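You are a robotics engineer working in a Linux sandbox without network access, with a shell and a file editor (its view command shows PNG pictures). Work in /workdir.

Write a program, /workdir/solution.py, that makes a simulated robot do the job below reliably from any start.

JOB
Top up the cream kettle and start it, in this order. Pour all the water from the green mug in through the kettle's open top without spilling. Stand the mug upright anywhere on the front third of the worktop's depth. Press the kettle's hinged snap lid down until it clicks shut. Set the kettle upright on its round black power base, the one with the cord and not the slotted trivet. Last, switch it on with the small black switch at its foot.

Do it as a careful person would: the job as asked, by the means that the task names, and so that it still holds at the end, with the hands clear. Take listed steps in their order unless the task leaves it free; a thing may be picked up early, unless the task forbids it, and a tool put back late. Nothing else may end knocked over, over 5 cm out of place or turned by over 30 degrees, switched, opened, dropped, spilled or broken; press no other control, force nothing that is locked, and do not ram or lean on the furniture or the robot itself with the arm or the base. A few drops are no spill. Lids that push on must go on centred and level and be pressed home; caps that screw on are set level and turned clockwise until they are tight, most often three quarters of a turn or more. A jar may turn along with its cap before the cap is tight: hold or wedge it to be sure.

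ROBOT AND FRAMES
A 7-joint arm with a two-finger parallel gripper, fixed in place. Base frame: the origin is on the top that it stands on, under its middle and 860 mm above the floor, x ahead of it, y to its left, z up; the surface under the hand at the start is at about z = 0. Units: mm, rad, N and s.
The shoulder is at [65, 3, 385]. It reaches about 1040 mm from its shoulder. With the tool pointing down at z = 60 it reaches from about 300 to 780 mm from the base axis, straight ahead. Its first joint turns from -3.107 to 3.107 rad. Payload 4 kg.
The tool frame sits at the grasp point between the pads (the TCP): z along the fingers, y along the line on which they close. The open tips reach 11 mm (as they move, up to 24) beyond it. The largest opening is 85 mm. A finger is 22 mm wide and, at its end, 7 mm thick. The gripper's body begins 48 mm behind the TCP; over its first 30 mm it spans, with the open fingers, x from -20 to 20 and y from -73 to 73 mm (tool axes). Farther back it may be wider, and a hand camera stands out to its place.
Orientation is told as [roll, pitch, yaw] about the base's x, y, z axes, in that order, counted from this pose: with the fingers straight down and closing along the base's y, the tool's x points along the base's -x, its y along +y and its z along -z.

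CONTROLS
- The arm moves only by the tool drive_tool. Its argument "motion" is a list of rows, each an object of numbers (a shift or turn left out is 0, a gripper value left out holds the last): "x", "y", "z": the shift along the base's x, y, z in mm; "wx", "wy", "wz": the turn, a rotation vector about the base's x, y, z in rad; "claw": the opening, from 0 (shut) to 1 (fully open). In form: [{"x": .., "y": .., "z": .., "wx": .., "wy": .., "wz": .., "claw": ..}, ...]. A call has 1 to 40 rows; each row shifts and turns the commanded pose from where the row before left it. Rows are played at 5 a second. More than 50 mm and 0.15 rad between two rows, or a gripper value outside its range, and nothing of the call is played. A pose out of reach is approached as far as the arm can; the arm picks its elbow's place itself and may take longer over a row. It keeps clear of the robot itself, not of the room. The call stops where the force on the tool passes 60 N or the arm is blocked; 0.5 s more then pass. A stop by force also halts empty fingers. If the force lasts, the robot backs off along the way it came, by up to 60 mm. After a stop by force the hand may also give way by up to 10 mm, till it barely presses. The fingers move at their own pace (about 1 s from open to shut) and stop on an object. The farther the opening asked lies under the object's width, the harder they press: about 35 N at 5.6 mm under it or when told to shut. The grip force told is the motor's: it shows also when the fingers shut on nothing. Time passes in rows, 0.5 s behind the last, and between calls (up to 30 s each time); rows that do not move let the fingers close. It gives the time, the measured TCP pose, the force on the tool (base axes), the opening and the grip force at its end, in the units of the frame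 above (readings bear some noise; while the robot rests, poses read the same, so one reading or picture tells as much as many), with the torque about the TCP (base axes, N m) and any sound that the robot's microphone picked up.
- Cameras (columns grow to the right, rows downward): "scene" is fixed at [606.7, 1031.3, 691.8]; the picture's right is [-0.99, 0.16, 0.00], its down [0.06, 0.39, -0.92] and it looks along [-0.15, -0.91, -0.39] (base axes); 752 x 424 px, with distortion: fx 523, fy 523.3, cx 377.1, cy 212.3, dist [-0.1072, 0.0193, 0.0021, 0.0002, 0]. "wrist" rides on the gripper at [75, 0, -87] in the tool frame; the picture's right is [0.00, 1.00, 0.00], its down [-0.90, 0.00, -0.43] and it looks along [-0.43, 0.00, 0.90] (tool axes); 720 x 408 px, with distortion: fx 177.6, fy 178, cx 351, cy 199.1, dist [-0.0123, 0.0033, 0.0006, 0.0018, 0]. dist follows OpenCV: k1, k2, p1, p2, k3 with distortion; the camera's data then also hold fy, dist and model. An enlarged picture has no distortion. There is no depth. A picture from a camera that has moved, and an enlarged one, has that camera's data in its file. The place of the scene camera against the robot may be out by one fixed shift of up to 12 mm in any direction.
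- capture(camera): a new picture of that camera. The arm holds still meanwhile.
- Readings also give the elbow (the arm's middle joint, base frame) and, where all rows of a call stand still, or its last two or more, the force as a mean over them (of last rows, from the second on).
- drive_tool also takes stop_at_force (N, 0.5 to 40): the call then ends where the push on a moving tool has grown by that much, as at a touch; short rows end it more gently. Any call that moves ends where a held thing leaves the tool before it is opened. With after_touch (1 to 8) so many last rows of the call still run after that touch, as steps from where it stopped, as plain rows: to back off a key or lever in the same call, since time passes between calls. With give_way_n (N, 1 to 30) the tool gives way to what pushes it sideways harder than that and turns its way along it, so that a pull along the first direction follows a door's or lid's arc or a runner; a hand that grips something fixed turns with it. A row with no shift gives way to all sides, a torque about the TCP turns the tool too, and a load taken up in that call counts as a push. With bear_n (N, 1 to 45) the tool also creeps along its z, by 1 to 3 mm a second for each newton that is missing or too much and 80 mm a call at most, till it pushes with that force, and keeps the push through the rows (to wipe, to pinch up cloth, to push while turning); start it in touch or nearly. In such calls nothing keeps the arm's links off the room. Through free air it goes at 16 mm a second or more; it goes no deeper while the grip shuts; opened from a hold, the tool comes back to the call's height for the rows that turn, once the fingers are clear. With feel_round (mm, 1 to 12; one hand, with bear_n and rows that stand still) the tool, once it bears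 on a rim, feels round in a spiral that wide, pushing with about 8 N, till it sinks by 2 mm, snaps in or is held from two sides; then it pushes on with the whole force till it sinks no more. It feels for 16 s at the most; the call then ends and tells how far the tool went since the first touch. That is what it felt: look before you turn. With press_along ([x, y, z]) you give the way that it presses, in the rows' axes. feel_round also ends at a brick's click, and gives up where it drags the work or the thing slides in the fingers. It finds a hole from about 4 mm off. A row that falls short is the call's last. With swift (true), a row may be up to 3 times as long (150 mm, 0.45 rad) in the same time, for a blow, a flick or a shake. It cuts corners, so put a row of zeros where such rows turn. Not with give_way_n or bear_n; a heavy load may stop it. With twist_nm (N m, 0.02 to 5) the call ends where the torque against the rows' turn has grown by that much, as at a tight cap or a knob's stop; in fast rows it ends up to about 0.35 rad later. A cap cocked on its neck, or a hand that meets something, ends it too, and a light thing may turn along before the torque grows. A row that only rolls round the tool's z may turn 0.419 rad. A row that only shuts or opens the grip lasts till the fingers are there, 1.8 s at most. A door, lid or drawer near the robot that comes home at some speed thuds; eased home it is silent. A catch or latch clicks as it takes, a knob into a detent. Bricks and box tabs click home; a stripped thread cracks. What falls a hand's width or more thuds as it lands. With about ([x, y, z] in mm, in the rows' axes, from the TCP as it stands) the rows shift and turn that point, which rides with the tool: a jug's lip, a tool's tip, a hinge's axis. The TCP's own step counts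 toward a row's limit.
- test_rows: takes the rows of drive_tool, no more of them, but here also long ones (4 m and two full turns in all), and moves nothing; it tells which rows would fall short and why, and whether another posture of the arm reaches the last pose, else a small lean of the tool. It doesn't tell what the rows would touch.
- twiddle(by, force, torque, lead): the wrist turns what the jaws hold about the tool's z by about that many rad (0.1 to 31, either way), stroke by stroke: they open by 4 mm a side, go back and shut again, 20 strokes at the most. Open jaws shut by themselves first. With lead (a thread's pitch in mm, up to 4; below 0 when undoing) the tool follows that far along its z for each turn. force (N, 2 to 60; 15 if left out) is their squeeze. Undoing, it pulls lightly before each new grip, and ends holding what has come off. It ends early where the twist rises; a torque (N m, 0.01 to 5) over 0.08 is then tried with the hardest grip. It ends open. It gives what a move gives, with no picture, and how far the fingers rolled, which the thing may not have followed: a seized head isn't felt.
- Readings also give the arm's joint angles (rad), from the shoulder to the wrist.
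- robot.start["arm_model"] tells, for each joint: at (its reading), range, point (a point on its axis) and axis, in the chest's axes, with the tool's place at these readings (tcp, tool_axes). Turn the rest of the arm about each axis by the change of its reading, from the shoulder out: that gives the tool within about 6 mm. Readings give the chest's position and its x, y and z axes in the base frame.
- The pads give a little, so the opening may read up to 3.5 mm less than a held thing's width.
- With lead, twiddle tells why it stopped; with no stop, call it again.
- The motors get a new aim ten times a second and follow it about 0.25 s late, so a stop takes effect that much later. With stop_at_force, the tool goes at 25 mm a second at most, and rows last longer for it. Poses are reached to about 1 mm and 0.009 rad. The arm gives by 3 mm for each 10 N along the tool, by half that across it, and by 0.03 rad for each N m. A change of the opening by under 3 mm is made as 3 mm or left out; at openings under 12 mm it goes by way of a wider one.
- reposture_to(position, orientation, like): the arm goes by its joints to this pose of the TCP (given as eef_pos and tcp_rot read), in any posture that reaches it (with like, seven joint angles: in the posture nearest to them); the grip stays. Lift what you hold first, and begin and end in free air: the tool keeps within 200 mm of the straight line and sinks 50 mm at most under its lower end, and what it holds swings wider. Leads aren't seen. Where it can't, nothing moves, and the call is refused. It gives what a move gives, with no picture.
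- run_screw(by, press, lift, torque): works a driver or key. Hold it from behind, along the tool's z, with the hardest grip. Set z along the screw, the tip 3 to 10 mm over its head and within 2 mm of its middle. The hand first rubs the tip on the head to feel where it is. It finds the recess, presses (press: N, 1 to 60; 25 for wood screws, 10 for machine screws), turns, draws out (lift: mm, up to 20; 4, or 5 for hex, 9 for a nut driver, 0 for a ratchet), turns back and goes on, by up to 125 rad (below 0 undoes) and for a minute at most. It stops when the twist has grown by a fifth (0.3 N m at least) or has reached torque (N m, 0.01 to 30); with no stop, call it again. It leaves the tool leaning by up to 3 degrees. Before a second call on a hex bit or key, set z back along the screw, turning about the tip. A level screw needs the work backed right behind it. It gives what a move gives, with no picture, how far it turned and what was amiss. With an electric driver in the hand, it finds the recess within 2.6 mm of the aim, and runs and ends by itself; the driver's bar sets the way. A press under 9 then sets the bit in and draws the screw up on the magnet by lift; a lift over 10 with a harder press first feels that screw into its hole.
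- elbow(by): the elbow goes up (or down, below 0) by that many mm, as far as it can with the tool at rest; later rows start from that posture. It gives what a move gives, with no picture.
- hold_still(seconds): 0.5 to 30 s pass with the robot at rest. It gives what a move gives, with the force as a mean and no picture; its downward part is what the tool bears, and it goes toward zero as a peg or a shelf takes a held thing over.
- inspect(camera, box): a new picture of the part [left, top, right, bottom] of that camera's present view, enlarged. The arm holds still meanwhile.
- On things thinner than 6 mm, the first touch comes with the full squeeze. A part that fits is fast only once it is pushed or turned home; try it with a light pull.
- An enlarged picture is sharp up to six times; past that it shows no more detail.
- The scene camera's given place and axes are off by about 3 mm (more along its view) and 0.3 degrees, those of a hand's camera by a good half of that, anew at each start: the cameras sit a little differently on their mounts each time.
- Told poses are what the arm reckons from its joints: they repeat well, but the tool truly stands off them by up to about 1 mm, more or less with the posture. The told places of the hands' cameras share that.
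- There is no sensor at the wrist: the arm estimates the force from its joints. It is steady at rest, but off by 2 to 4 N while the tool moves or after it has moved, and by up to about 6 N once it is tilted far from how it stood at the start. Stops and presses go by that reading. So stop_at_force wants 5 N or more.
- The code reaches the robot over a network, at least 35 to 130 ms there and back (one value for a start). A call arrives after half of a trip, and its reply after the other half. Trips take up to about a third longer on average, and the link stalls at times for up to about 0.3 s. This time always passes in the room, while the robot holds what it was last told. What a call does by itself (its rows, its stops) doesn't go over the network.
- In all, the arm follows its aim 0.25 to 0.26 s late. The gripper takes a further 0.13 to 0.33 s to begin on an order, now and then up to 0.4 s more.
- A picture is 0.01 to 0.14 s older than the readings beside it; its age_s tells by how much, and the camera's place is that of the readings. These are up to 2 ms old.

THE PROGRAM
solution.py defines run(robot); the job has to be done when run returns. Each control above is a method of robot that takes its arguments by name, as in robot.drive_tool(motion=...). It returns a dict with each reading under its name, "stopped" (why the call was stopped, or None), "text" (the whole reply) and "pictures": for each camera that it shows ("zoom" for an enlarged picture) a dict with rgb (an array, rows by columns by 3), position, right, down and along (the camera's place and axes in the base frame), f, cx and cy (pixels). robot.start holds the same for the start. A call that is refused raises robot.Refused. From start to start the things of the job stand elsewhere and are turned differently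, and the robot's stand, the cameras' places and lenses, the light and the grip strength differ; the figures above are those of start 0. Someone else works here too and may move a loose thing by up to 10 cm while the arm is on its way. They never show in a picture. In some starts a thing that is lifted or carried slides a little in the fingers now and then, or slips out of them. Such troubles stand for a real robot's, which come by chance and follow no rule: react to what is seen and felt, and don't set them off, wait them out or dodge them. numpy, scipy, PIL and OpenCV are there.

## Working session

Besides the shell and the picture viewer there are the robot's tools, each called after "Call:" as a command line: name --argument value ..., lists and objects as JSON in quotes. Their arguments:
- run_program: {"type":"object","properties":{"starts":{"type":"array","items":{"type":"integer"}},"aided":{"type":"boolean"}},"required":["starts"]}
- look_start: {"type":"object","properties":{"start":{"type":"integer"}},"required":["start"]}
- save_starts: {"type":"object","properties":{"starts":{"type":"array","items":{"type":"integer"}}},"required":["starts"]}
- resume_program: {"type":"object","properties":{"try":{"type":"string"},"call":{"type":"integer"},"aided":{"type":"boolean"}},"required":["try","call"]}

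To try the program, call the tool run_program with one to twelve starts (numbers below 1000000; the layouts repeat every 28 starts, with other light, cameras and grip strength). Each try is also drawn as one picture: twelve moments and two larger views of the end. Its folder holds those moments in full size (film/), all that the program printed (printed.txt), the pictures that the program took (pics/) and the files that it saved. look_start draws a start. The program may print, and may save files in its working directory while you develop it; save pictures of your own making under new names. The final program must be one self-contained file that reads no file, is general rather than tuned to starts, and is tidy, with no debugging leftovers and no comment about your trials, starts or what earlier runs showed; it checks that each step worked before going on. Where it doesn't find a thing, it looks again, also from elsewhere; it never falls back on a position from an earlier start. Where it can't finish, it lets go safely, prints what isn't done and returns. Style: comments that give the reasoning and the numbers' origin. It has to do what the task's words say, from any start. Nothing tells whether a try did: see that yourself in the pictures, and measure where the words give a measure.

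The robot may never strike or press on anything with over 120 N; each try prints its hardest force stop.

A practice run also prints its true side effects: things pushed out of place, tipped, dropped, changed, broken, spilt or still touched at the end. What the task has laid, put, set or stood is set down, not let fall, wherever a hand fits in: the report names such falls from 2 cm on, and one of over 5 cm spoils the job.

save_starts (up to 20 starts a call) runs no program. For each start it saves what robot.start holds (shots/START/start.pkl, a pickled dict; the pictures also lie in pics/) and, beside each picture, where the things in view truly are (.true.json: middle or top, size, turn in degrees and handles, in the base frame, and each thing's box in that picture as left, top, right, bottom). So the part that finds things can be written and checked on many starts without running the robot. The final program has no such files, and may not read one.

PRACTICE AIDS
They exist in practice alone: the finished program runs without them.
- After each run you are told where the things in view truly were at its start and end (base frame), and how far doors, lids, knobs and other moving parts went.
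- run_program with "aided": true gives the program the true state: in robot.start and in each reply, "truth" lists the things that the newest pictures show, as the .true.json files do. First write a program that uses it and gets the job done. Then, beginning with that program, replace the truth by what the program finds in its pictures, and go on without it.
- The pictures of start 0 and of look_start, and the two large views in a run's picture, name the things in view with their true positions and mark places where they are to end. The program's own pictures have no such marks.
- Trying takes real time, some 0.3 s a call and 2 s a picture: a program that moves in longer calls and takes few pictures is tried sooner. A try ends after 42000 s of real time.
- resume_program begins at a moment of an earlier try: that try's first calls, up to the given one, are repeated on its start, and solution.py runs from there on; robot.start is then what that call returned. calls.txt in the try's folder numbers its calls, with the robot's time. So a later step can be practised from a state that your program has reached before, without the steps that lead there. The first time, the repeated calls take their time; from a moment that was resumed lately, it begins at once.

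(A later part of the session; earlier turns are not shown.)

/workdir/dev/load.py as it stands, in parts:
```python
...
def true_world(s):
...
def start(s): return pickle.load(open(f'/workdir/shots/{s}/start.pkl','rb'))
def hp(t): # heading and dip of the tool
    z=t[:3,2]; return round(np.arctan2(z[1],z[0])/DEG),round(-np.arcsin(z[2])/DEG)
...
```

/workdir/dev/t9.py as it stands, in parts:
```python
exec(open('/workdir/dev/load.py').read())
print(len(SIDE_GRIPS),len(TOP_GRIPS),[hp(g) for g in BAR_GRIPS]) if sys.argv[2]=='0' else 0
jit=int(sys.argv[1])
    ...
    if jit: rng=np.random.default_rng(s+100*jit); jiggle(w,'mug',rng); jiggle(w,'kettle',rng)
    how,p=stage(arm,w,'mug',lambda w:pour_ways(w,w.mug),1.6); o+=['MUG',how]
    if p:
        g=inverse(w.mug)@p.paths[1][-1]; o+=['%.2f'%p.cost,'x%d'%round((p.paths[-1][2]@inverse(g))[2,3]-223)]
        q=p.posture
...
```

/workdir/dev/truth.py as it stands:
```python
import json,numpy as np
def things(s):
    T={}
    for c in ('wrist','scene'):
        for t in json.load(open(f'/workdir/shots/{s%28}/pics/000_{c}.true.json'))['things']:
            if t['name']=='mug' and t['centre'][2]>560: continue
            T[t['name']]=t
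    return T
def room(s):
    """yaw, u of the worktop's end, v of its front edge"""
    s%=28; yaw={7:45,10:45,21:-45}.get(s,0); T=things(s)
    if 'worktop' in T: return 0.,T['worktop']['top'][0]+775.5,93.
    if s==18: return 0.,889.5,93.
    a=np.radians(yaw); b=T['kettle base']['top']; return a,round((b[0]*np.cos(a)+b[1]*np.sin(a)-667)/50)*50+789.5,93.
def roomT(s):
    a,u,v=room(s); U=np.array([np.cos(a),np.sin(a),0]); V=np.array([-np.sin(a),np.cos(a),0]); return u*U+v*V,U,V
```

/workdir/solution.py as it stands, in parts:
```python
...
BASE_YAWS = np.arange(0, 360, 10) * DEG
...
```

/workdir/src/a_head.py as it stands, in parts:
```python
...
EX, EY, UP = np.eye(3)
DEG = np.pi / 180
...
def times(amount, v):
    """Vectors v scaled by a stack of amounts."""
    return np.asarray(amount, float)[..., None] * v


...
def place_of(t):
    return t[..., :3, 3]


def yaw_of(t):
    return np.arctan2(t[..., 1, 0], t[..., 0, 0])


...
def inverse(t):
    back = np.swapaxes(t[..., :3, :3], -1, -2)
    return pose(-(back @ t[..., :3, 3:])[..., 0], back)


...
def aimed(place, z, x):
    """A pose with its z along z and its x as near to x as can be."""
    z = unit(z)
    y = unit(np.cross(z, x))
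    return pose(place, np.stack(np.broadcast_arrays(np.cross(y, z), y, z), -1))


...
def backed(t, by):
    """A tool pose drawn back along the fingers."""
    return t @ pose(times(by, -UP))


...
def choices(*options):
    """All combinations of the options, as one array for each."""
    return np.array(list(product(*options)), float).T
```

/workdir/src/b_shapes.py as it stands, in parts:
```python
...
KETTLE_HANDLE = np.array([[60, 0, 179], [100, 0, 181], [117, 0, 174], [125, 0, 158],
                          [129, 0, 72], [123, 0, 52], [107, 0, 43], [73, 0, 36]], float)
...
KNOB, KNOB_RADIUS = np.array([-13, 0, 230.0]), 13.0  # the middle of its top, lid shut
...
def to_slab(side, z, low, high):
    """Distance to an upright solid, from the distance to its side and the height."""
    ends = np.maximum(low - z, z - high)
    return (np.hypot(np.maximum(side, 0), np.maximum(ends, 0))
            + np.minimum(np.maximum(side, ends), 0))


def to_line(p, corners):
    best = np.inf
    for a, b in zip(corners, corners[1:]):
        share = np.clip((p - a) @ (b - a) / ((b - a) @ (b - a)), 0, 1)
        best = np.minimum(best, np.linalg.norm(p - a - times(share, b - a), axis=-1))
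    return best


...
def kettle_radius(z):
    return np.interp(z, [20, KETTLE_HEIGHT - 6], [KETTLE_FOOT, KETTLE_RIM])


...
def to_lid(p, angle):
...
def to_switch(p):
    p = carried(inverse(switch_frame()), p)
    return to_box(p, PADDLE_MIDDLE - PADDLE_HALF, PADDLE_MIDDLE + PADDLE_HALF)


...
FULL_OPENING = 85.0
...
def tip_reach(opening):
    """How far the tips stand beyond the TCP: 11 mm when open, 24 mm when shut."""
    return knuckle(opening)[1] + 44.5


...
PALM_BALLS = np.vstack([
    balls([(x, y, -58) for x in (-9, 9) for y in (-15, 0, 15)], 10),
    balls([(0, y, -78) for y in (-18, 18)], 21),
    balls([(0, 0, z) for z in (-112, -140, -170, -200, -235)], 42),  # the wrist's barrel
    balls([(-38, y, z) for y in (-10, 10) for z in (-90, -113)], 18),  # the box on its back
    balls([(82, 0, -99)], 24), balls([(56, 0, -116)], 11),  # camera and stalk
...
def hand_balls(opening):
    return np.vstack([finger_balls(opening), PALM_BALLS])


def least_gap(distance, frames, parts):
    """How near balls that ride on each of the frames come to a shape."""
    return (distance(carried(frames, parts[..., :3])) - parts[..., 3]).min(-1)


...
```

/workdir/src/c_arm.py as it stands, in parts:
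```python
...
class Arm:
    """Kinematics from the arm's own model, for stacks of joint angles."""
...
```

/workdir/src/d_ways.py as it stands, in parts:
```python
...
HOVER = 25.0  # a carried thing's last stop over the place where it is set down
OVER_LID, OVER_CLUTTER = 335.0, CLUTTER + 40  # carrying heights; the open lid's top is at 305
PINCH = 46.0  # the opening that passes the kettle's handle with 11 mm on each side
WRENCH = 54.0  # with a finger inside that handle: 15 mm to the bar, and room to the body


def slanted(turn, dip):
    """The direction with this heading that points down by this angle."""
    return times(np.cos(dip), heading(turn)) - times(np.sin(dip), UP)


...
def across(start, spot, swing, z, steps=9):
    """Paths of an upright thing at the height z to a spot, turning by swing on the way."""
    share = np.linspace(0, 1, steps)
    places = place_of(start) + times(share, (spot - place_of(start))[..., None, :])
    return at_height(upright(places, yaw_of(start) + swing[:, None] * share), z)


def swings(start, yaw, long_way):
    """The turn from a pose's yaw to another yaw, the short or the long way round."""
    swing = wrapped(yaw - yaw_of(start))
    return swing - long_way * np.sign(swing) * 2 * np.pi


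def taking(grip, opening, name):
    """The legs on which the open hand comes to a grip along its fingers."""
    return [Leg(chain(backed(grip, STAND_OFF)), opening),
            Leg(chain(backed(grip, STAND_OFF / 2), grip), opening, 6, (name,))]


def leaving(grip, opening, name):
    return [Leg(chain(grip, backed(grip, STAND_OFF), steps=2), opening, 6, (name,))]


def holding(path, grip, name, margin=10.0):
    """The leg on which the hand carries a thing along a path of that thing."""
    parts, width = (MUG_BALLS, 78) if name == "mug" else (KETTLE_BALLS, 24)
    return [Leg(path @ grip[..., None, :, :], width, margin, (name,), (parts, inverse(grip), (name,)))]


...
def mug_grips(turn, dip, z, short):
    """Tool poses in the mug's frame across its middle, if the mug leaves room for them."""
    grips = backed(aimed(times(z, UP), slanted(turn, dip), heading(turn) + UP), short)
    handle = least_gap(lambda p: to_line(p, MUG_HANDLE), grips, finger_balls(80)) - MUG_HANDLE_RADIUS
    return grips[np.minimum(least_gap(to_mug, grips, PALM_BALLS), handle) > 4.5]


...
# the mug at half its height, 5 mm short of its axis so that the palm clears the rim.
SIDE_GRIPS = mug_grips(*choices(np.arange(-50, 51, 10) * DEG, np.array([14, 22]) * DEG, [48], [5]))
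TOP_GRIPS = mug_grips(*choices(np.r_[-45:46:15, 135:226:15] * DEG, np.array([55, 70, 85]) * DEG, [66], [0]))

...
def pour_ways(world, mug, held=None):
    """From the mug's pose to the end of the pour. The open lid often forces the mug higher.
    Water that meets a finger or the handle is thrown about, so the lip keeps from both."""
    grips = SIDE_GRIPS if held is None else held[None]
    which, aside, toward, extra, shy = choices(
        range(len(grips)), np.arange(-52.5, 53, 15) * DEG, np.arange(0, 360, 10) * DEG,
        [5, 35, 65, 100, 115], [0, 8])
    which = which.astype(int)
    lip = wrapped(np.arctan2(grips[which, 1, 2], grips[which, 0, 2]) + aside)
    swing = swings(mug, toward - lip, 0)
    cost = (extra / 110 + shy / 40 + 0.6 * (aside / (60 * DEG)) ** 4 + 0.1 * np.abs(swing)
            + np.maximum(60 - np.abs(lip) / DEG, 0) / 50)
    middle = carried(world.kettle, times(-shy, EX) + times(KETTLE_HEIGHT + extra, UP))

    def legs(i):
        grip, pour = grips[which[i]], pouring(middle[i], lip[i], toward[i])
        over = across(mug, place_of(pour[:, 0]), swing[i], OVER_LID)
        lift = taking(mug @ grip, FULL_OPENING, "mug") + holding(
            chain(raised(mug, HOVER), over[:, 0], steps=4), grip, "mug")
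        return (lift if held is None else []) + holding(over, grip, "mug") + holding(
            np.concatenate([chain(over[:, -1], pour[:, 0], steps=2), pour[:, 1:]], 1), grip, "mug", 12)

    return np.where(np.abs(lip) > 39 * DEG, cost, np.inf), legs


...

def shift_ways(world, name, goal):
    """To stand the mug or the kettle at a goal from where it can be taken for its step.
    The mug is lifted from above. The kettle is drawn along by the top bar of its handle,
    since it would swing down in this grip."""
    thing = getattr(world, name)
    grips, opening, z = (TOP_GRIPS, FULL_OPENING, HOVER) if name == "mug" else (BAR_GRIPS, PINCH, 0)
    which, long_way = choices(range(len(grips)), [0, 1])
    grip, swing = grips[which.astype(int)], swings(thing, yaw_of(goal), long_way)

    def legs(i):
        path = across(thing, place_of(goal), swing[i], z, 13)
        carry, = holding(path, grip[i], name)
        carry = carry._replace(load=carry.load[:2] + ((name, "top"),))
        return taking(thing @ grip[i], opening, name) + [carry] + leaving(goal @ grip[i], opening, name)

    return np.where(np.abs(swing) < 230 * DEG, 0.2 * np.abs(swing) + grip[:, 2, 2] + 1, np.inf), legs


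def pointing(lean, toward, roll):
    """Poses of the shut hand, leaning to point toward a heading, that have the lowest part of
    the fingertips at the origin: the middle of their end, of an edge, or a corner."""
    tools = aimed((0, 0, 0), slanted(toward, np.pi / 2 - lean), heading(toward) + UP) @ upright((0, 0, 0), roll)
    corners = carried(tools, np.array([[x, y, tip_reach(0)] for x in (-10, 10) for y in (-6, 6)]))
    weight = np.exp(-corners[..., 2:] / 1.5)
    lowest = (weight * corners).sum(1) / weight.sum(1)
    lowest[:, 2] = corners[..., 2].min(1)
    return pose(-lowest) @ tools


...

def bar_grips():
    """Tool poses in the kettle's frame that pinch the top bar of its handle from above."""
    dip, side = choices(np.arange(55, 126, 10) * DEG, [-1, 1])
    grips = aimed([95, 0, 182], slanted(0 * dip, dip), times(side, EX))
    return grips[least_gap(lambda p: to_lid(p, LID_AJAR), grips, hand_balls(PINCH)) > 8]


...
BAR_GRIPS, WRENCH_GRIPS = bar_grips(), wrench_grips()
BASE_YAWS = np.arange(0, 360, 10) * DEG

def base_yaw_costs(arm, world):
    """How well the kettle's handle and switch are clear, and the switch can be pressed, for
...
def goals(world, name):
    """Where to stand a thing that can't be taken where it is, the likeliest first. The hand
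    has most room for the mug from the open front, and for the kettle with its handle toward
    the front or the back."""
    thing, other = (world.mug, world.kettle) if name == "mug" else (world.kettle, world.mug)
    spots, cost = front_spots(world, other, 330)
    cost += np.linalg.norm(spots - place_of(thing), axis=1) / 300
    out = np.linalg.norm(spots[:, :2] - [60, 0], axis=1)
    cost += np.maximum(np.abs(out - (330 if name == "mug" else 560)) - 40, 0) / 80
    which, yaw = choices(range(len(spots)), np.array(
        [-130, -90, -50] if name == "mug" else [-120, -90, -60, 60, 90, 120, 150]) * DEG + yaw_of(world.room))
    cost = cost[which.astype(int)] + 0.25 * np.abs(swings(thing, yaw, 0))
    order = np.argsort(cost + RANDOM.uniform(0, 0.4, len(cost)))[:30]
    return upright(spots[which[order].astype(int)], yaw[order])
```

```bash
cd /workdir && cat > dev/t10.py <<'E'
exec(open('/workdir/dev/load.py').read())
print('rows dip; cols z; value: body / handle / switch+lid clearance')
for op in (54,46):
  for out in (0,10):
    print('opening',op,'out',out)
    for dip in (0,20,32,44,56,66):
        row=[]
        for z in (85,100,115,128):
            x=np.interp(z,[72,158],[129,125])
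            g=backed(aimed([x,0,z],slanted((90+out)*DEG,dip*DEG),UP),-2); gs=np.array([backed(g,b) for b in (0,15,30,50)])
            B=hand_balls(op)
            body=least_gap(lambda p:to_slab(np.hypot(p[...,0],p[...,1])-kettle_radius(p[...,2]),p[...,2],0,196),gs,B).min()
            hd=least_gap(lambda p:to_line(p,KETTLE_HANDLE)-12,gs,B).min()
            row.append('%3d/%3d/%3d'%(body,hd,least_gap(lambda p:np.minimum(to_switch(p),to_lid(p,0)),gs,B).min()))
        print('  ',dip,*row,sep='   ')
for s in (0,2,13,18,26):
    arm=Arm(start(s)); w=true_world(s); w.lid=0; w.mug=None
    yc=base_yaw_costs(arm,w); print(s,{round(y/DEG):round(float(c),2) for y,c in zip(BASE_YAWS,yc) if np.isfinite(c)})
E
python3 dev/t10.py
```

```text
rows dip; cols z; value: body / handle / switch+lid clearance
opening 54 out 0
     0     1/ 14/ 31     2/ 14/ 38     2/ 14/ 48     3/ 14/ 56
     20     2/ 14/ 51     3/ 14/ 57     3/ 14/ 52     4/ 14/ 41
     32     1/ 14/ 49     2/ 14/ 49     3/ 14/ 37     3/ 13/ 28
     44     0/  4/ 39     1/ 12/ 32     2/ 12/ 23     2/  6/ 15
     56     0/  1/ 24     0/  1/ 17     1/  2/ 11     2/ -1/  6
     66    -1/ -7/ 12     0/ -7/  7     0/ -6/  4     0/ -9/  1
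opening 54 out 10
     0    10/ 14/ 45    10/ 14/ 52    11/ 14/ 60    12/ 14/ 59
     20    10/ 14/ 63    10/ 14/ 67    11/ 14/ 60    12/ 14/ 48
     32     8/ 12/ 55     9/ 14/ 56     9/ 14/ 48    10/ 14/ 38
     44     6/  5/ 46     7/ 12/ 44     7/ 12/ 34     8/  9/ 28
     56     4/  2/ 36     5/  2/ 28     5/  3/ 22     6/  1/ 17
     66     2/ -6/ 21     3/ -6/ 17     4/ -4/ 12     4/ -4/  9
opening 46 out 0
     0     4/ 10/ 31     5/ 10/ 38     6/ 10/ 48     6/ 10/ 57
     20     5/ 10/ 51     6/ 10/ 57     7/ 10/ 52     7/ 10/ 41
     32     5/ 10/ 49     5/ 10/ 49     6/ 10/ 38     7/ 10/ 28
     44     4/  4/ 39     4/ 10/ 33     5/ 10/ 23     6/  5/ 16
     56     2/  1/ 24     2/  1/ 17     3/  2/ 11     4/ -2/  6
     66    -1/ -7/ 12     0/ -7/  7     0/ -6/  4     0/ -9/  1
opening 46 out 10
     0    12/ 10/ 46    13/ 10/ 52    14/ 10/ 60    14/ 10/ 60
     20    12/ 10/ 63    13/ 10/ 67    14/ 10/ 60    14/ 10/ 49
     32    11/ 10/ 55    12/ 10/ 56    12/ 10/ 48    13/ 10/ 39
     44     9/  5/ 46    10/ 10/ 44    10/ 10/ 35    11/  8/ 28
     56     7/  2/ 36     8/  2/ 29     9/  3/ 22     9/  0/ 17
     66     5/ -6/ 22     6/ -6/ 18     7/ -4/ 13     7/ -5/  9
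0 {160: 0.75, 210: 1.67, 220: 0.65, 230: 0.43, 240: 0.4, 250: 0.4, 260: 0.5, 270: 1.25}
2 {210: 1.4, 250: 0.51, 260: 0.45, 270: 0.67}
13 {190: 0.92, 200: 0.7}
18 {130: 0.75, 140: 1.1, 160: 0.7, 170: 0.47, 180: 0.92, 190: 0.75, 220: 0.83, 230: 0.54, 240: 0.54, 250: 0.4, 260: 0.4, 270: 0.54, 280: 0.75}
26 {160: 0.75, 210: 1.67, 220: 0.65, 230: 0.43, 240: 0.4, 250: 0.4, 260: 0.5, 270: 1.25}
```

```bash
cd /workdir && python3 - <<'E'
s=open('/workdir/src/d_ways.py').read()
s=s.replace('''PINCH = 46.0  # the opening that passes the kettle's handle with 11 mm on each side
WRENCH = 54.0  # with a finger inside that handle: 15 mm to the bar, and room to the body
''','''PINCH = 48.0  # the opening that passes the kettle's handle or knob with 11 mm on each side
''').replace("WRENCH, ","PINCH, ")
a=s.index('def bar_grips'); b=s.index('BASE_YAWS =')
s=s[:a]+'''def draw_grips():
    """Tool poses in the kettle's frame that pinch the top bar of its handle from above, and
    their costs; for a handle that is out of reach, also some that pinch the knob."""
    dip, side = choices(np.arange(75, 126, 10) * DEG, [-1, 1])
    bar = aimed([98, 0, 184], slanted(0 * dip, dip), times(side, EX))
    turn, dip = choices(np.arange(0, 360, 30) * DEG, np.array([55, 70]) * DEG)
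    knob = backed(aimed(KNOB - 6 * UP, slanted(turn, dip), UP), tip_reach(2 * KNOB_RADIUS) - 3)
    grips = np.concatenate([bar, knob])
    lid = least_gap(lambda p: to_lid(p, 0), grips, PALM_BALLS)
    return grips[lid > 8], (1 + grips[:, 2, 2] + 1.5 * (np.arange(len(grips)) >= len(bar)))[lid > 8]


def wrench_grips():
    """Tool poses in the kettle's frame with one finger inside the upright bar of the handle
    and one outside it. Pads on the bar's sides would let the 1.5 kg swing down between them.
    The hand stands 10 degrees off the tangent, so that its knuckle clears the body."""
    side, dip = choices([-1, 1], np.array([20, 32, 44]) * DEG)
    return backed(aimed([127, 0, 116], slanted(side * 100 * DEG, dip), UP), -2)


(DRAW_GRIPS, DRAW_COSTS), WRENCH_GRIPS = draw_grips(), wrench_grips()
'''+s[b:]
a=s.index('def shift_ways'); b=s.index('def pointing')
s=s[:a]+'''def shift_ways(world, name, goal):
    """To stand the mug or the kettle at a goal from where it can be taken for its step.
    The mug is lifted from above; the kettle is drawn over the worktop."""
    thing = getattr(world, name)
    grips, costs, opening, z = ((TOP_GRIPS, 1 + TOP_GRIPS[:, 2, 2], FULL_OPENING, HOVER) if name == "mug"
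                                else (DRAW_GRIPS, DRAW_COSTS, PINCH, 0))
    which, long_way = choices(range(len(grips)), [0, 1]).astype(int)
    grip, swing = grips[which], swings(thing, yaw_of(goal), long_way)

    def legs(i):
        path = across(thing, place_of(goal), swing[i], z, 13)
        return (taking(thing @ grip[i], opening, name) + holding(path[:, 1:], grip[i], name, 5, "top")
                + leaving(goal @ grip[i], opening, name))

    return np.where(np.abs(swing) < 230 * DEG, costs[which] + 0.2 * np.abs(swing), np.inf), legs


'''+s[b:]
s=s.replace('''def holding(path, grip, name, margin=10.0):''','''def holding(path, grip, name, margin=10.0, on=None):''').replace('''(parts, inverse(grip), (name,)))]''','''(parts, inverse(grip), (name, on)))]''')
s=s.replace("[-120, -90, -60, 60, 90, 120, 150]","[-150, -120, -60, -30, 0, 160, 185]")
s=s.replace('''SIDE_GRIPS = mug_grips(*choices(np.arange(-50, 51, 10) * DEG, np.array([14, 22]) * DEG, [48], [5]))
''','''# Where there is no room for that, it comes more steeply and has to hold it higher.
POUR_GRIPS = np.concatenate([
    mug_grips(*choices(np.arange(-50, 51, 10) * DEG, np.array([14, 22]) * DEG, [48], [5])),
    mug_grips(*choices(np.r_[-50:51:20, 150:211:20] * DEG, np.array([36, 52]) * DEG, [64], [5]))])
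''').replace("grips = SIDE_GRIPS if","grips = POUR_GRIPS if")
s=s.replace('''            + np.maximum(60 - np.abs(lip) / DEG, 0) / 50)''','''            + np.maximum(60 - np.abs(lip) / DEG, 0) / 50 + 0.5 * (grips[which, 2, 2] < -0.5))''')
open('/workdir/src/d_ways.py','w').write(s)
s=open('/workdir/dev/t9.py').read()
s=s.replace("len(SIDE_GRIPS),len(TOP_GRIPS),[hp(g) for g in BAR_GRIPS]","len(POUR_GRIPS),len(TOP_GRIPS),len(DRAW_GRIPS)").replace("w.mug),1.6)","w.mug),1.7)").replace("o+=['%.2f'%p.cost,'x%d'","o+=['%.2f'%p.cost,hp(g),'x%d'")
open('/workdir/dev/t9.py','w').write(s)
E
export OMP_NUM_THREADS=1 OPENBLAS_NUM_THREADS=1
(python3 dev/t9.py 0 $(seq 0 13) > /tmp/o1 & python3 dev/t9.py 0 $(seq 14 27) > /tmp/o2; wait); cat /tmp/o1 /tmp/o2
```

```text
38 28 35
0 MUG shift#1 28mm 92deg c0.4 1.64 (-150, 52) x100 down 0.18 17s | lid 0.01 0.01 | yaws 8 KET - 0.86 (100, 44) yaw 160 | sw 0.41 0s
1 MUG shift#1 29mm -71deg c0.9 1.61 (-40, 14) x100 down 0.94 10s | lid 0.01 0.01 | yaws 10 KET shift#0 102mm 77deg c0.3 0.75 (100, 32) yaw 160 | sw 0.41 1s
2 MUG shift#2 91mm -148deg c1.0 1.17 (-50, 22) x100 down 0.04 17s | lid 0.01 0.01 | yaws 4 KET NOSHIFT NONE 3s
3 MUG shift#2 17mm 2deg c0.2 1.76 (-10, 22) x100 down 0.06 18s | lid 0.05 0.10 | yaws 11 KET - 0.74 (100, 32) yaw 160 | sw 0.41 0s
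4 MUG shift#5 36mm 51deg c1.1 1.59 (40, 14) x35 down 1.76 15s | lid 0.01 0.01 | yaws 10 KET - 2.02 (100, 44) yaw 160 | sw 0.41 0s
5 MUG shift#1 29mm 106deg c0.6 1.45 (-40, 22) x115 down 0.43 20s | lid 0.01 0.01 | yaws 10 KET shift#1 45mm 77deg c0.3 0.75 (100, 32) yaw 160 | sw 0.41 1s
6 MUG shift#1 55mm 42deg c0.2 1.68 (0, 22) x65 down 0.37 13s | lid 0.01 0.01 | yaws 9 KET - 0.98 (100, 32) yaw 160 | sw 0.86 0s
7 MUG shift#9 52mm 101deg c0.6 2.35 (-30, 14) x100 down 1.37 44s | lid 0.01 0.01 | yaws 8 KET shift#0 16mm 94deg c0.3 0.68 (100, 32) yaw 165 | sw 0.46 0s
8 MUG shift#1 46mm 61deg c0.3 1.64 (30, 22) x100 down 0.15 13s | lid 0.19 0.23 | yaws 8 KET shift#0 148mm -2deg c0.0 0.75 (100, 32) yaw 160 | sw 0.41 0s
9 MUG - 0.80 (50, 14) x35 down 0.77 1s | lid 0.01 0.01 | yaws 8 KET shift#7 68mm -70deg c0.2 0.79 (100, 32) yaw 160 | sw 0.41 1s
10 MUG shift#18 43mm 130deg c0.8 1.90 (170, 52) x100 down 0.79 119s | lid 0.01 0.01 | yaws 8 KET - 1.03 (100, 44) yaw 155 | sw 0.41 0s
11 MUG - 0.77 (-30, 14) x35 down 0.28 1s | lid 0.01 0.01 | yaws 10 KET shift#8 69mm -39deg c0.1 1.34 (100, 32) yaw 160 | sw 0.41 1s
12 MUG shift#0 110mm 13deg c0.3 1.27 (-30, 22) x100 down 0.06 6s | lid 0.01 0.01 | yaws 10 KET - 0.76 (100, 32) yaw 160 | sw 0.41 0s
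13 MUG shift#0 15mm 85deg c0.3 1.58 (40, 14) x100 down 0.15 11s | lid 0.39 0.10 | yaws 2 KET NOSHIFT NONE 2s
14 MUG - 1.66 (150, 52) x100 down 0.06 5s | lid 0.10 0.10 | yaws 10 KET - 0.77 (100, 32) yaw 160 | sw 0.41 0s
15 MUG shift#0 68mm -29deg c0.2 1.65 (20, 14) x35 down 0.67 7s | lid 0.10 0.01 | yaws 8 KET shift#10 21mm -23deg c0.1 1.20 (100, 44) yaw 160 | sw 0.41 1s
16 MUG - 1.11 (-50, 14) x100 down 0.63 3s | lid 0.01 0.01 | yaws 10 KET - 1.30 (100, 44) yaw 160 | sw 0.41 0s
17 MUG shift#0 33mm 112deg c0.4 1.60 (-150, 52) x100 down 0.06 9s | lid 0.10 0.10 | yaws 8 KET - 0.79 (100, 32) yaw 160 | sw 0.41 0s
18 MUG shift#0 74mm -115deg c0.6 0.52 (-40, 14) x35 down 0.10 6s | lid 0.10 0.01 | yaws 13 KET - 0.81 (100, 44) yaw 170 | sw 0.48 0s
19 MUG - 1.17 (-50, 22) x100 down 0.04 2s | lid 0.01 0.01 | yaws 8 KET shift#0 13mm 19deg c0.1 0.75 (100, 32) yaw 160 | sw 0.41 1s
20 MUG - 0.97 (50, 14) x35 down 0.65 3s | lid 0.01 0.01 | yaws 11 KET - 0.81 (100, 44) yaw 160 | sw 0.41 0s
21 MUG - 1.06 (-50, 14) x100 down 0.66 3s | lid 0.01 0.01 | yaws 9 KET - 0.70 (100, 32) yaw 155 | sw 0.41 0s
22 MUG shift#0 49mm -12deg c0.5 1.43 (-50, 22) x100 down 0.84 7s | lid 0.01 0.01 | yaws 11 KET shift#2 65mm 81deg c0.4 0.55 (100, 32) yaw 160 | sw 0.41 1s
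23 MUG shift#0 43mm -33deg c0.2 0.38 (-40, 14) x35 down 0.18 3s | lid 0.01 0.01 | yaws 10 KET shift#6 32mm 39deg c0.1 1.39 (100, 44) yaw 160 | sw 0.41 1s
24 MUG shift#2 54mm 55deg c0.5 1.04 (-50, 22) x100 down 0.58 11s | lid 0.01 0.01 | yaws 10 KET - 1.61 (100, 44) yaw 160 | sw 0.41 0s
25 MUG - 1.08 (-40, 22) x115 down 0.27 3s | lid 0.01 0.01 | yaws 8 KET shift#0 21mm 95deg c0.3 0.79 (100, 32) yaw 160 | sw 0.41 0s
26 MUG - 1.49 (150, 52) x5 down 0.10 4s | lid 0.87 0.07 | yaws 8 KET shift#4 86mm -21deg c1.6 1.15 (100, 44) yaw 160 | sw 0.41 1s
27 MUG shift#0 63mm -71deg c0.4 0.41 (-50, 14) x35 down 0.40 8s | lid 0.01 0.01 | yaws 10 KET shift#7 88mm 38deg c0.1 1.39 (100, 44) yaw 160 | sw 0.41 1s
```

```bash
cd /workdir; ls; wc -l src/* dev/*; cat src/a_head.py src/b_shapes.py
```

```text
dev
pics
runs
shots
solution.py
src
start0
view
    140 src/a_head.py
    223 src/b_shapes.py
    212 src/c_arm.py
    261 src/d_ways.py
     70 src/e_hand.py
      0 dev/__pycache__
     27 dev/e1.py
     25 dev/e2.py
     19 dev/e3.py
     10 dev/e4.py
     63 dev/exp_base.py
     37 dev/kin0.py
     40 dev/lib0.py
     28 dev/load.py
      2 dev/mk.sh
     13 dev/mont.py
      0 dev/par.json
      2 dev/pr.sh
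      9 dev/summ.py
     24 dev/t1.py
     18 dev/t10.py
      9 dev/t2.py
     33 dev/t3.py
     19 dev/t4.py
      8 dev/t5.py
     15 dev/t6.py
     12 dev/t7.py
     10 dev/t8.py
     43 dev/t9.py
     16 dev/truth.py
     19 dev/x1.py
     44 dev/x_common.py
   1451 total
"""Top up the kettle from the mug, shut its lid, set it on its base and switch it on.

The program finds the worktop's corner, the mug, the kettle and the base by fitting
their shapes to its pictures. For each step it lists many ways to do it, plays them
through on a model of the arm and the room, and takes the one with the most room to
spare. It looks again just before each touch and checks each step after it.

Units are mm, rad and N. A pose is a 4 x 4 matrix in the base frame; most functions
take stacks of poses or points, so that many ways are weighed at once.
"""
from collections import namedtuple
from itertools import product

import cv2
import numpy as np
from scipy import ndimage
from scipy.sparse.csgraph import dijkstra
from scipy.spatial.transform import Rotation

EX, EY, UP = np.eye(3)
DEG = np.pi / 180
RANDOM = np.random.default_rng(0)


class Trouble(Exception):
    """A step can't go on as it was planned."""


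# ---------------------------------------------------------------- poses

def unit(v):
    v = np.asarray(v, float)
    return v / np.maximum(np.linalg.norm(v, axis=-1, keepdims=True), 1e-12)


def times(amount, v):
    """Vectors v scaled by a stack of amounts."""
    return np.asarray(amount, float)[..., None] * v


def heading(angle):
    return times(np.cos(angle), EX) + times(np.sin(angle), EY)


def wrapped(angle):
    return (angle + np.pi) % (2 * np.pi) - np.pi


def turned(v):
    """The matrix of a rotation vector (Rodrigues)."""
    v = np.asarray(v, float)
    half = np.linalg.norm(v, axis=-1)[..., None, None] / (2 * np.pi)
    k = np.cross(np.eye(3), v[..., None, :])
    return np.eye(3) + np.sinc(2 * half) * k + 0.5 * np.sinc(half) ** 2 * (k @ k)


def turn_vector(r):
    """The rotation vector of a matrix, for turns short of a half turn."""
    sine = (r - np.swapaxes(r, -1, -2))[..., [2, 0, 1], [1, 2, 0]] / 2
    cosine = (np.trace(r, axis1=-2, axis2=-1) - 1) / 2
    return times(np.arctan2(np.linalg.norm(sine, axis=-1), cosine), unit(sine))


def pose(place=(0, 0, 0), axes=np.eye(3)):
    place = np.asarray(place, float)
    t = np.zeros(np.broadcast_shapes(place.shape[:-1], axes.shape[:-2]) + (4, 4))
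    t[..., :3, :3], t[..., :3, 3], t[..., 3, 3] = axes, place, 1
    return t


def place_of(t):
    return t[..., :3, 3]


def yaw_of(t):
    return np.arctan2(t[..., 1, 0], t[..., 0, 0])


def tilt_of(t):
    return np.arccos(np.clip(t[..., 2, 2], -1, 1))


def inverse(t):
    back = np.swapaxes(t[..., :3, :3], -1, -2)
    return pose(-(back @ t[..., :3, 3:])[..., 0], back)


def carried(t, points):
    """Points (..., n, 3) of a frame t, told in the frame that t is told in."""
    return points @ np.swapaxes(t[..., :3, :3], -1, -2) + t[..., None, :3, 3]


def upright(place, yaw):
    return pose(place, turned(times(yaw, UP)))


def aimed(place, z, x):
    """A pose with its z along z and its x as near to x as can be."""
    z = unit(z)
    y = unit(np.cross(z, x))
    return pose(place, np.stack(np.broadcast_arrays(np.cross(y, z), y, z), -1))


def about(point, v):
    """The motion that turns by the rotation vector v about a point."""
    return pose(point, turned(v)) @ pose(-np.asarray(point, float))


def raised(t, by):
    return pose(times(by, UP)) @ t


def backed(t, by):
    """A tool pose drawn back along the fingers."""
    return t @ pose(times(by, -UP))


def gap_between(a, b):
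    """The shift and the turn that lead from pose a to pose b."""
    return (place_of(b) - place_of(a),
            turn_vector(b[..., :3, :3] @ np.swapaxes(a[..., :3, :3], -1, -2)))


def part_way(a, b, share):
    shift, turn = gap_between(a, b)
    return pose(place_of(a) + times(share, shift), turned(times(share, turn)) @ a[..., :3, :3])


def chain(*keys, steps=1):
    """Stacks of key poses joined to paths (ways, poses, 4, 4), in straight steps."""
    keys = np.broadcast_arrays(*[k.reshape(-1, 4, 4) for k in keys])
    path = [part_way(a, b, (i + 1) / steps) for a, b in zip(keys, keys[1:]) for i in range(steps)]
    return np.stack([keys[0]] + path, 1)


def choices(*options):
    """All combinations of the options, as one array for each."""
    return np.array(list(product(*options)), float).T


# ---------------------------------------------------------------- shapes
# The sizes of the things and the furniture were measured in enlarged pictures. A thing's
# frame is at the middle of its foot, with z up and x toward its handle.

MUG_RADIUS, MUG_HEIGHT = 39.0, 95.0
MUG_HANDLE = np.array([[38, 0, 78], [54, 0, 80], [67, 0, 71], [72, 0, 55], [68, 0, 37],
                       [55, 0, 25], [38, 0, 22]], float)  # the middle line of its loop
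MUG_HANDLE_RADIUS = 5.5

KETTLE_HEIGHT, KETTLE_FOOT, KETTLE_RIM = 196.0, 78.0, 62.0  # height, radii
KETTLE_HANDLE = np.array([[60, 0, 179], [100, 0, 181], [117, 0, 174], [125, 0, 158],
                          [129, 0, 72], [123, 0, 52], [107, 0, 43], [73, 0, 36]], float)
KETTLE_HANDLE_RADIUS = 12.0
SPOUT = np.array([[-54, 0, 170], [-69, 0, 188]], float)
HINGE = np.array([61.5, 0, 199])
LID_OPEN, LID_AJAR = 82 * DEG, 3 * DEG  # standing open; lying on its catch
LID_RADIUS, LID_FRONT = 61.0, -46.0  # a disc with its front cut off for the spout
KNOB, KNOB_RADIUS = np.array([-13, 0, 230.0]), 13.0  # the middle of its top, lid shut
SWITCH_YAW = -60 * DEG
SWITCH_PIVOT, SWITCH_TRAVEL = np.array([72, 0, 22.0]), 14 * DEG
PADDLE_MIDDLE, PADDLE_HALF = np.array([111.5, 0, 22]), np.array([14, 13, 4.0])
PRESS_POINT = np.array([115, 0, 26.0])

BASE_RADIUS, BASE_RIM, BASE_SEAT = 89.5, 23.0, 17.0  # radius, heights
TRIVET_HEIGHT = 18.0

# The room's frame is at the worktop's corner between its front edge and the side wall,
# with x along that edge toward the wall and y out to the front.
DEPTH = 750.0
CLUTTER = 110.0  # the food and bowls behind the front third are no taller
FAR = 5000.0
ROOM_BOXES = np.array([
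    [[20, -FAR, -FAR], [FAR, FAR, FAR]],  # side wall
    [[-FAR, -FAR, -FAR], [FAR, -755, FAR]],  # back wall
    [[-FAR, -FAR, 540], [-340, -570, 700]],  # shelf with what stands on it
    [[-490, -FAR, 410], [-450, -600, 560]],  # its bracket
    [[-325, -FAR, 20], [-270, -690, 190]],  # plug and hanging cord
    [[-65, 135, 195], [FAR, 700, 250]],  # towel rail
    [[-160, 220, 650], [FAR, 360, 890]],  # lamp
    [[-FAR, -FAR, 0], [-1050, -400, 280]],  # bottles
], float)
STAND_BOXES = np.array([  # base frame
    [[-110, -135, 0], [135, 232, 102]],  # plate
    [[-102, 135, 0], [-22, 215, 760]],  # post
    [[-100, 120, 750], [25, 230, 910]],  # its head
], float)


def to_box(p, low, high):
    d = np.maximum(low - p, p - high)
    return np.linalg.norm(np.maximum(d, 0), axis=-1) + np.minimum(d.max(-1), 0)


def to_slab(side, z, low, high):
    """Distance to an upright solid, from the distance to its side and the height."""
    ends = np.maximum(low - z, z - high)
    return (np.hypot(np.maximum(side, 0), np.maximum(ends, 0))
            + np.minimum(np.maximum(side, ends), 0))


def to_line(p, corners):
    best = np.inf
    for a, b in zip(corners, corners[1:]):
        share = np.clip((p - a) @ (b - a) / ((b - a) @ (b - a)), 0, 1)
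        best = np.minimum(best, np.linalg.norm(p - a - times(share, b - a), axis=-1))
    return best


def ring(radius, z, count, middle=(0, 0, 0)):
    return radius * heading(np.arange(count) * 2 * np.pi / count) + z * UP + middle


def balls(points, radius):
    points = np.asarray(points, float).reshape(-1, 3)
    return np.column_stack([points, np.full(len(points), radius)])


def kettle_radius(z):
    return np.interp(z, [20, KETTLE_HEIGHT - 6], [KETTLE_FOOT, KETTLE_RIM])


def lid_frame(angle):
    return about(HINGE, times(angle, EY))


def switch_frame(angle=0.0):
    return upright((0, 0, 0), SWITCH_YAW) @ about(SWITCH_PIVOT, times(angle, EY))


def to_mug(p):
    body = to_slab(np.hypot(p[..., 0], p[..., 1]) - MUG_RADIUS, p[..., 2], 0, MUG_HEIGHT)
    return np.minimum(body, to_line(p, MUG_HANDLE) - MUG_HANDLE_RADIUS)


def to_lid(p, angle):
    p = carried(inverse(lid_frame(angle)), p)
    side = np.maximum(np.hypot(p[..., 0], p[..., 1]) - LID_RADIUS, LID_FRONT - p[..., 0])
    dome = KETTLE_HEIGHT + 7 + np.clip(-0.3 * side, 0, 12)
    knob = np.hypot(p[..., 0] - KNOB[0], p[..., 1]) - KNOB_RADIUS
    return np.minimum(to_slab(side, p[..., 2], KETTLE_HEIGHT, dome),
                      to_slab(knob, p[..., 2], KNOB[2] - 11, KNOB[2]))


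def to_kettle_body(p):
    side = np.hypot(p[..., 0], p[..., 1]) - kettle_radius(p[..., 2])
    return np.minimum.reduce([to_slab(side, p[..., 2], 0, KETTLE_HEIGHT), to_line(p, SPOUT) - 9,
                              to_line(p, KETTLE_HANDLE) - KETTLE_HANDLE_RADIUS])


def to_switch(p):
    p = carried(inverse(switch_frame()), p)
    return to_box(p, PADDLE_MIDDLE - PADDLE_HALF, PADDLE_MIDDLE + PADDLE_HALF)


# Balls (x, y, z, radius) that stand for a thing while it is carried.
MUG_BALLS = np.vstack([balls(ring(MUG_RADIUS - 5, z, 14), 5) for z in (4, 26, 48, 70, 91)]
                      + [balls(MUG_HANDLE, MUG_HANDLE_RADIUS)])
KETTLE_JUTS = np.vstack([  # handle and switch
    balls(KETTLE_HANDLE[1:-1], KETTLE_HANDLE_RADIUS),
    balls(carried(switch_frame(), PADDLE_MIDDLE + [[9, -9, 0], [9, 9, 0]]), 5)])
KETTLE_BALLS = np.vstack([balls(ring(kettle_radius(z) - 12, z, 12), 12) for z in (12, 100, 190)]
                         + [KETTLE_JUTS, balls(SPOUT, 9), balls(KNOB, 10)])

FULL_OPENING = 85.0
FINGER_WIDTH = 22.0


def knuckle(opening):
    """(y, z) of a finger's joint: it swings on a link of 57.5 mm about (13, -77.5)."""
    y = opening / 2 + 7.7
    return np.array([y, -77.5 + np.sqrt(57.5 ** 2 - (y - 13) ** 2)])


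def tip_reach(opening):
    """How far the tips stand beyond the TCP: 11 mm when open, 24 mm when shut."""
    return knuckle(opening)[1] + 44.5


def finger_balls(opening):
    joint = knuckle(opening)
    outer = joint + [18, -6.5]
    swing = np.arcsin((knuckle(FULL_OPENING)[0] - 13) / 57.5) - np.arcsin((joint[0] - 13) / 57.5)
    crank = np.array([30.6, -83.5]) + 31.7 * np.array([np.cos(swing - 0.12), np.sin(swing - 0.12)])
    parts = [(np.linspace([opening / 2 + 4, joint[1] + 11], [opening / 2 + 4, joint[1] + 40.5], 4),
              7, 4),  # pad
             ([joint + [1, 12], joint + [8, 2]], 6, 7),  # its back
             (np.linspace(joint, [13, -77.5], 4)[:3], 12.5, 7),  # inner link
             (np.linspace(outer, crank, 4), 7, 7)]  # outer link
    return np.vstack([balls([(sx * x, sy * y, z) for y, z in line], radius)
                      for line, x, radius in parts for sx in (-1, 1) for sy in (-1, 1)])


PALM_BALLS = np.vstack([
    balls([(x, y, -58) for x in (-9, 9) for y in (-15, 0, 15)], 10),
    balls([(0, y, -78) for y in (-18, 18)], 21),
    balls([(0, 0, z) for z in (-112, -140, -170, -200, -235)], 42),  # the wrist's barrel
    balls([(-38, y, z) for y in (-10, 10) for z in (-90, -113)], 18),  # the box on its back
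    balls([(82, 0, -99)], 24), balls([(56, 0, -116)], 11),  # camera and stalk
    balls([(57, y, -148) for y in (-25, 0, 25)], 27)])  # the housing behind them


def hand_balls(opening):
    return np.vstack([finger_balls(opening), PALM_BALLS])


def least_gap(distance, frames, parts):
    """How near balls that ride on each of the frames come to a shape."""
    return (distance(carried(frames, parts[..., :3])) - parts[..., 3]).min(-1)


class World:
    """Where things are known to be, and how far points are from them."""

    def __init__(self):
        self.room = self.mug = self.kettle = self.base = None
        self.lid = LID_OPEN
        self.tall = None  # (frame, mm a cell, map of distances to tall things round the base)

    def but(self, **changes):
        other = World()
        other.__dict__.update(self.__dict__, **changes)
        return other

    def to_kettle(self, p, skip):
        d = to_kettle_body(p)
        if "lid" not in skip:
            d = np.minimum(d, to_lid(p, self.lid))
        return d if "switch" in skip else np.minimum(d, to_switch(p))

    def to_clutter(self, p):
        """All behind the front third counts as taken, but for what was seen to be low."""
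        side = carried(inverse(self.room), p)[..., 1] + DEPTH / 3
        low = to_slab(side, p[..., 2], -FAR, TRIVET_HEIGHT)
        if self.tall is not None:
            frame, cell, free = self.tall
            at = carried(inverse(frame), p)[..., 1::-1] / cell + (len(free) - 1) / 2
            side = np.maximum(side, ndimage.map_coordinates(free, at.T, order=1, cval=-FAR).T)
        return np.minimum(low, to_slab(side, p[..., 2], -FAR, CLUTTER))

    def distance(self, points, skip=()):
        p = points.reshape(-1, 3)
        d = np.full(len(p), 150.0)  # farther than this is all the same

        def meet(near, shape):
            d[near] = np.minimum(d[near], shape(p[near]))

        for boxes, at in ((STAND_BOXES, p), (ROOM_BOXES, carried(inverse(self.room), p))):
            for low, high in boxes:
                near = ((at > low - 150) & (at < high + 150)).all(-1)
                d[near] = np.minimum(d[near], to_box(at[near], low, high))
        if "top" not in skip:
            d = np.minimum(d, to_slab(at[:, 1], p[:, 2], -FAR, 0))
        if "clutter" not in skip:
            meet(p[:, 2] < CLUTTER + 150, self.to_clutter)
        for name, shape, reach in (("mug", to_mug, 180),
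                                   ("kettle", lambda q: self.to_kettle(q, skip), 280)):
            frame = getattr(self, name)
            if frame is not None and name not in skip:
                near = np.linalg.norm(p - place_of(frame) - 0.5 * reach * UP, axis=-1) < reach
                meet(near, lambda q: shape(carried(inverse(frame), q)))
        return d.reshape(points.shape[:-1])

wc: dev/__pycache__: Is a directory
```

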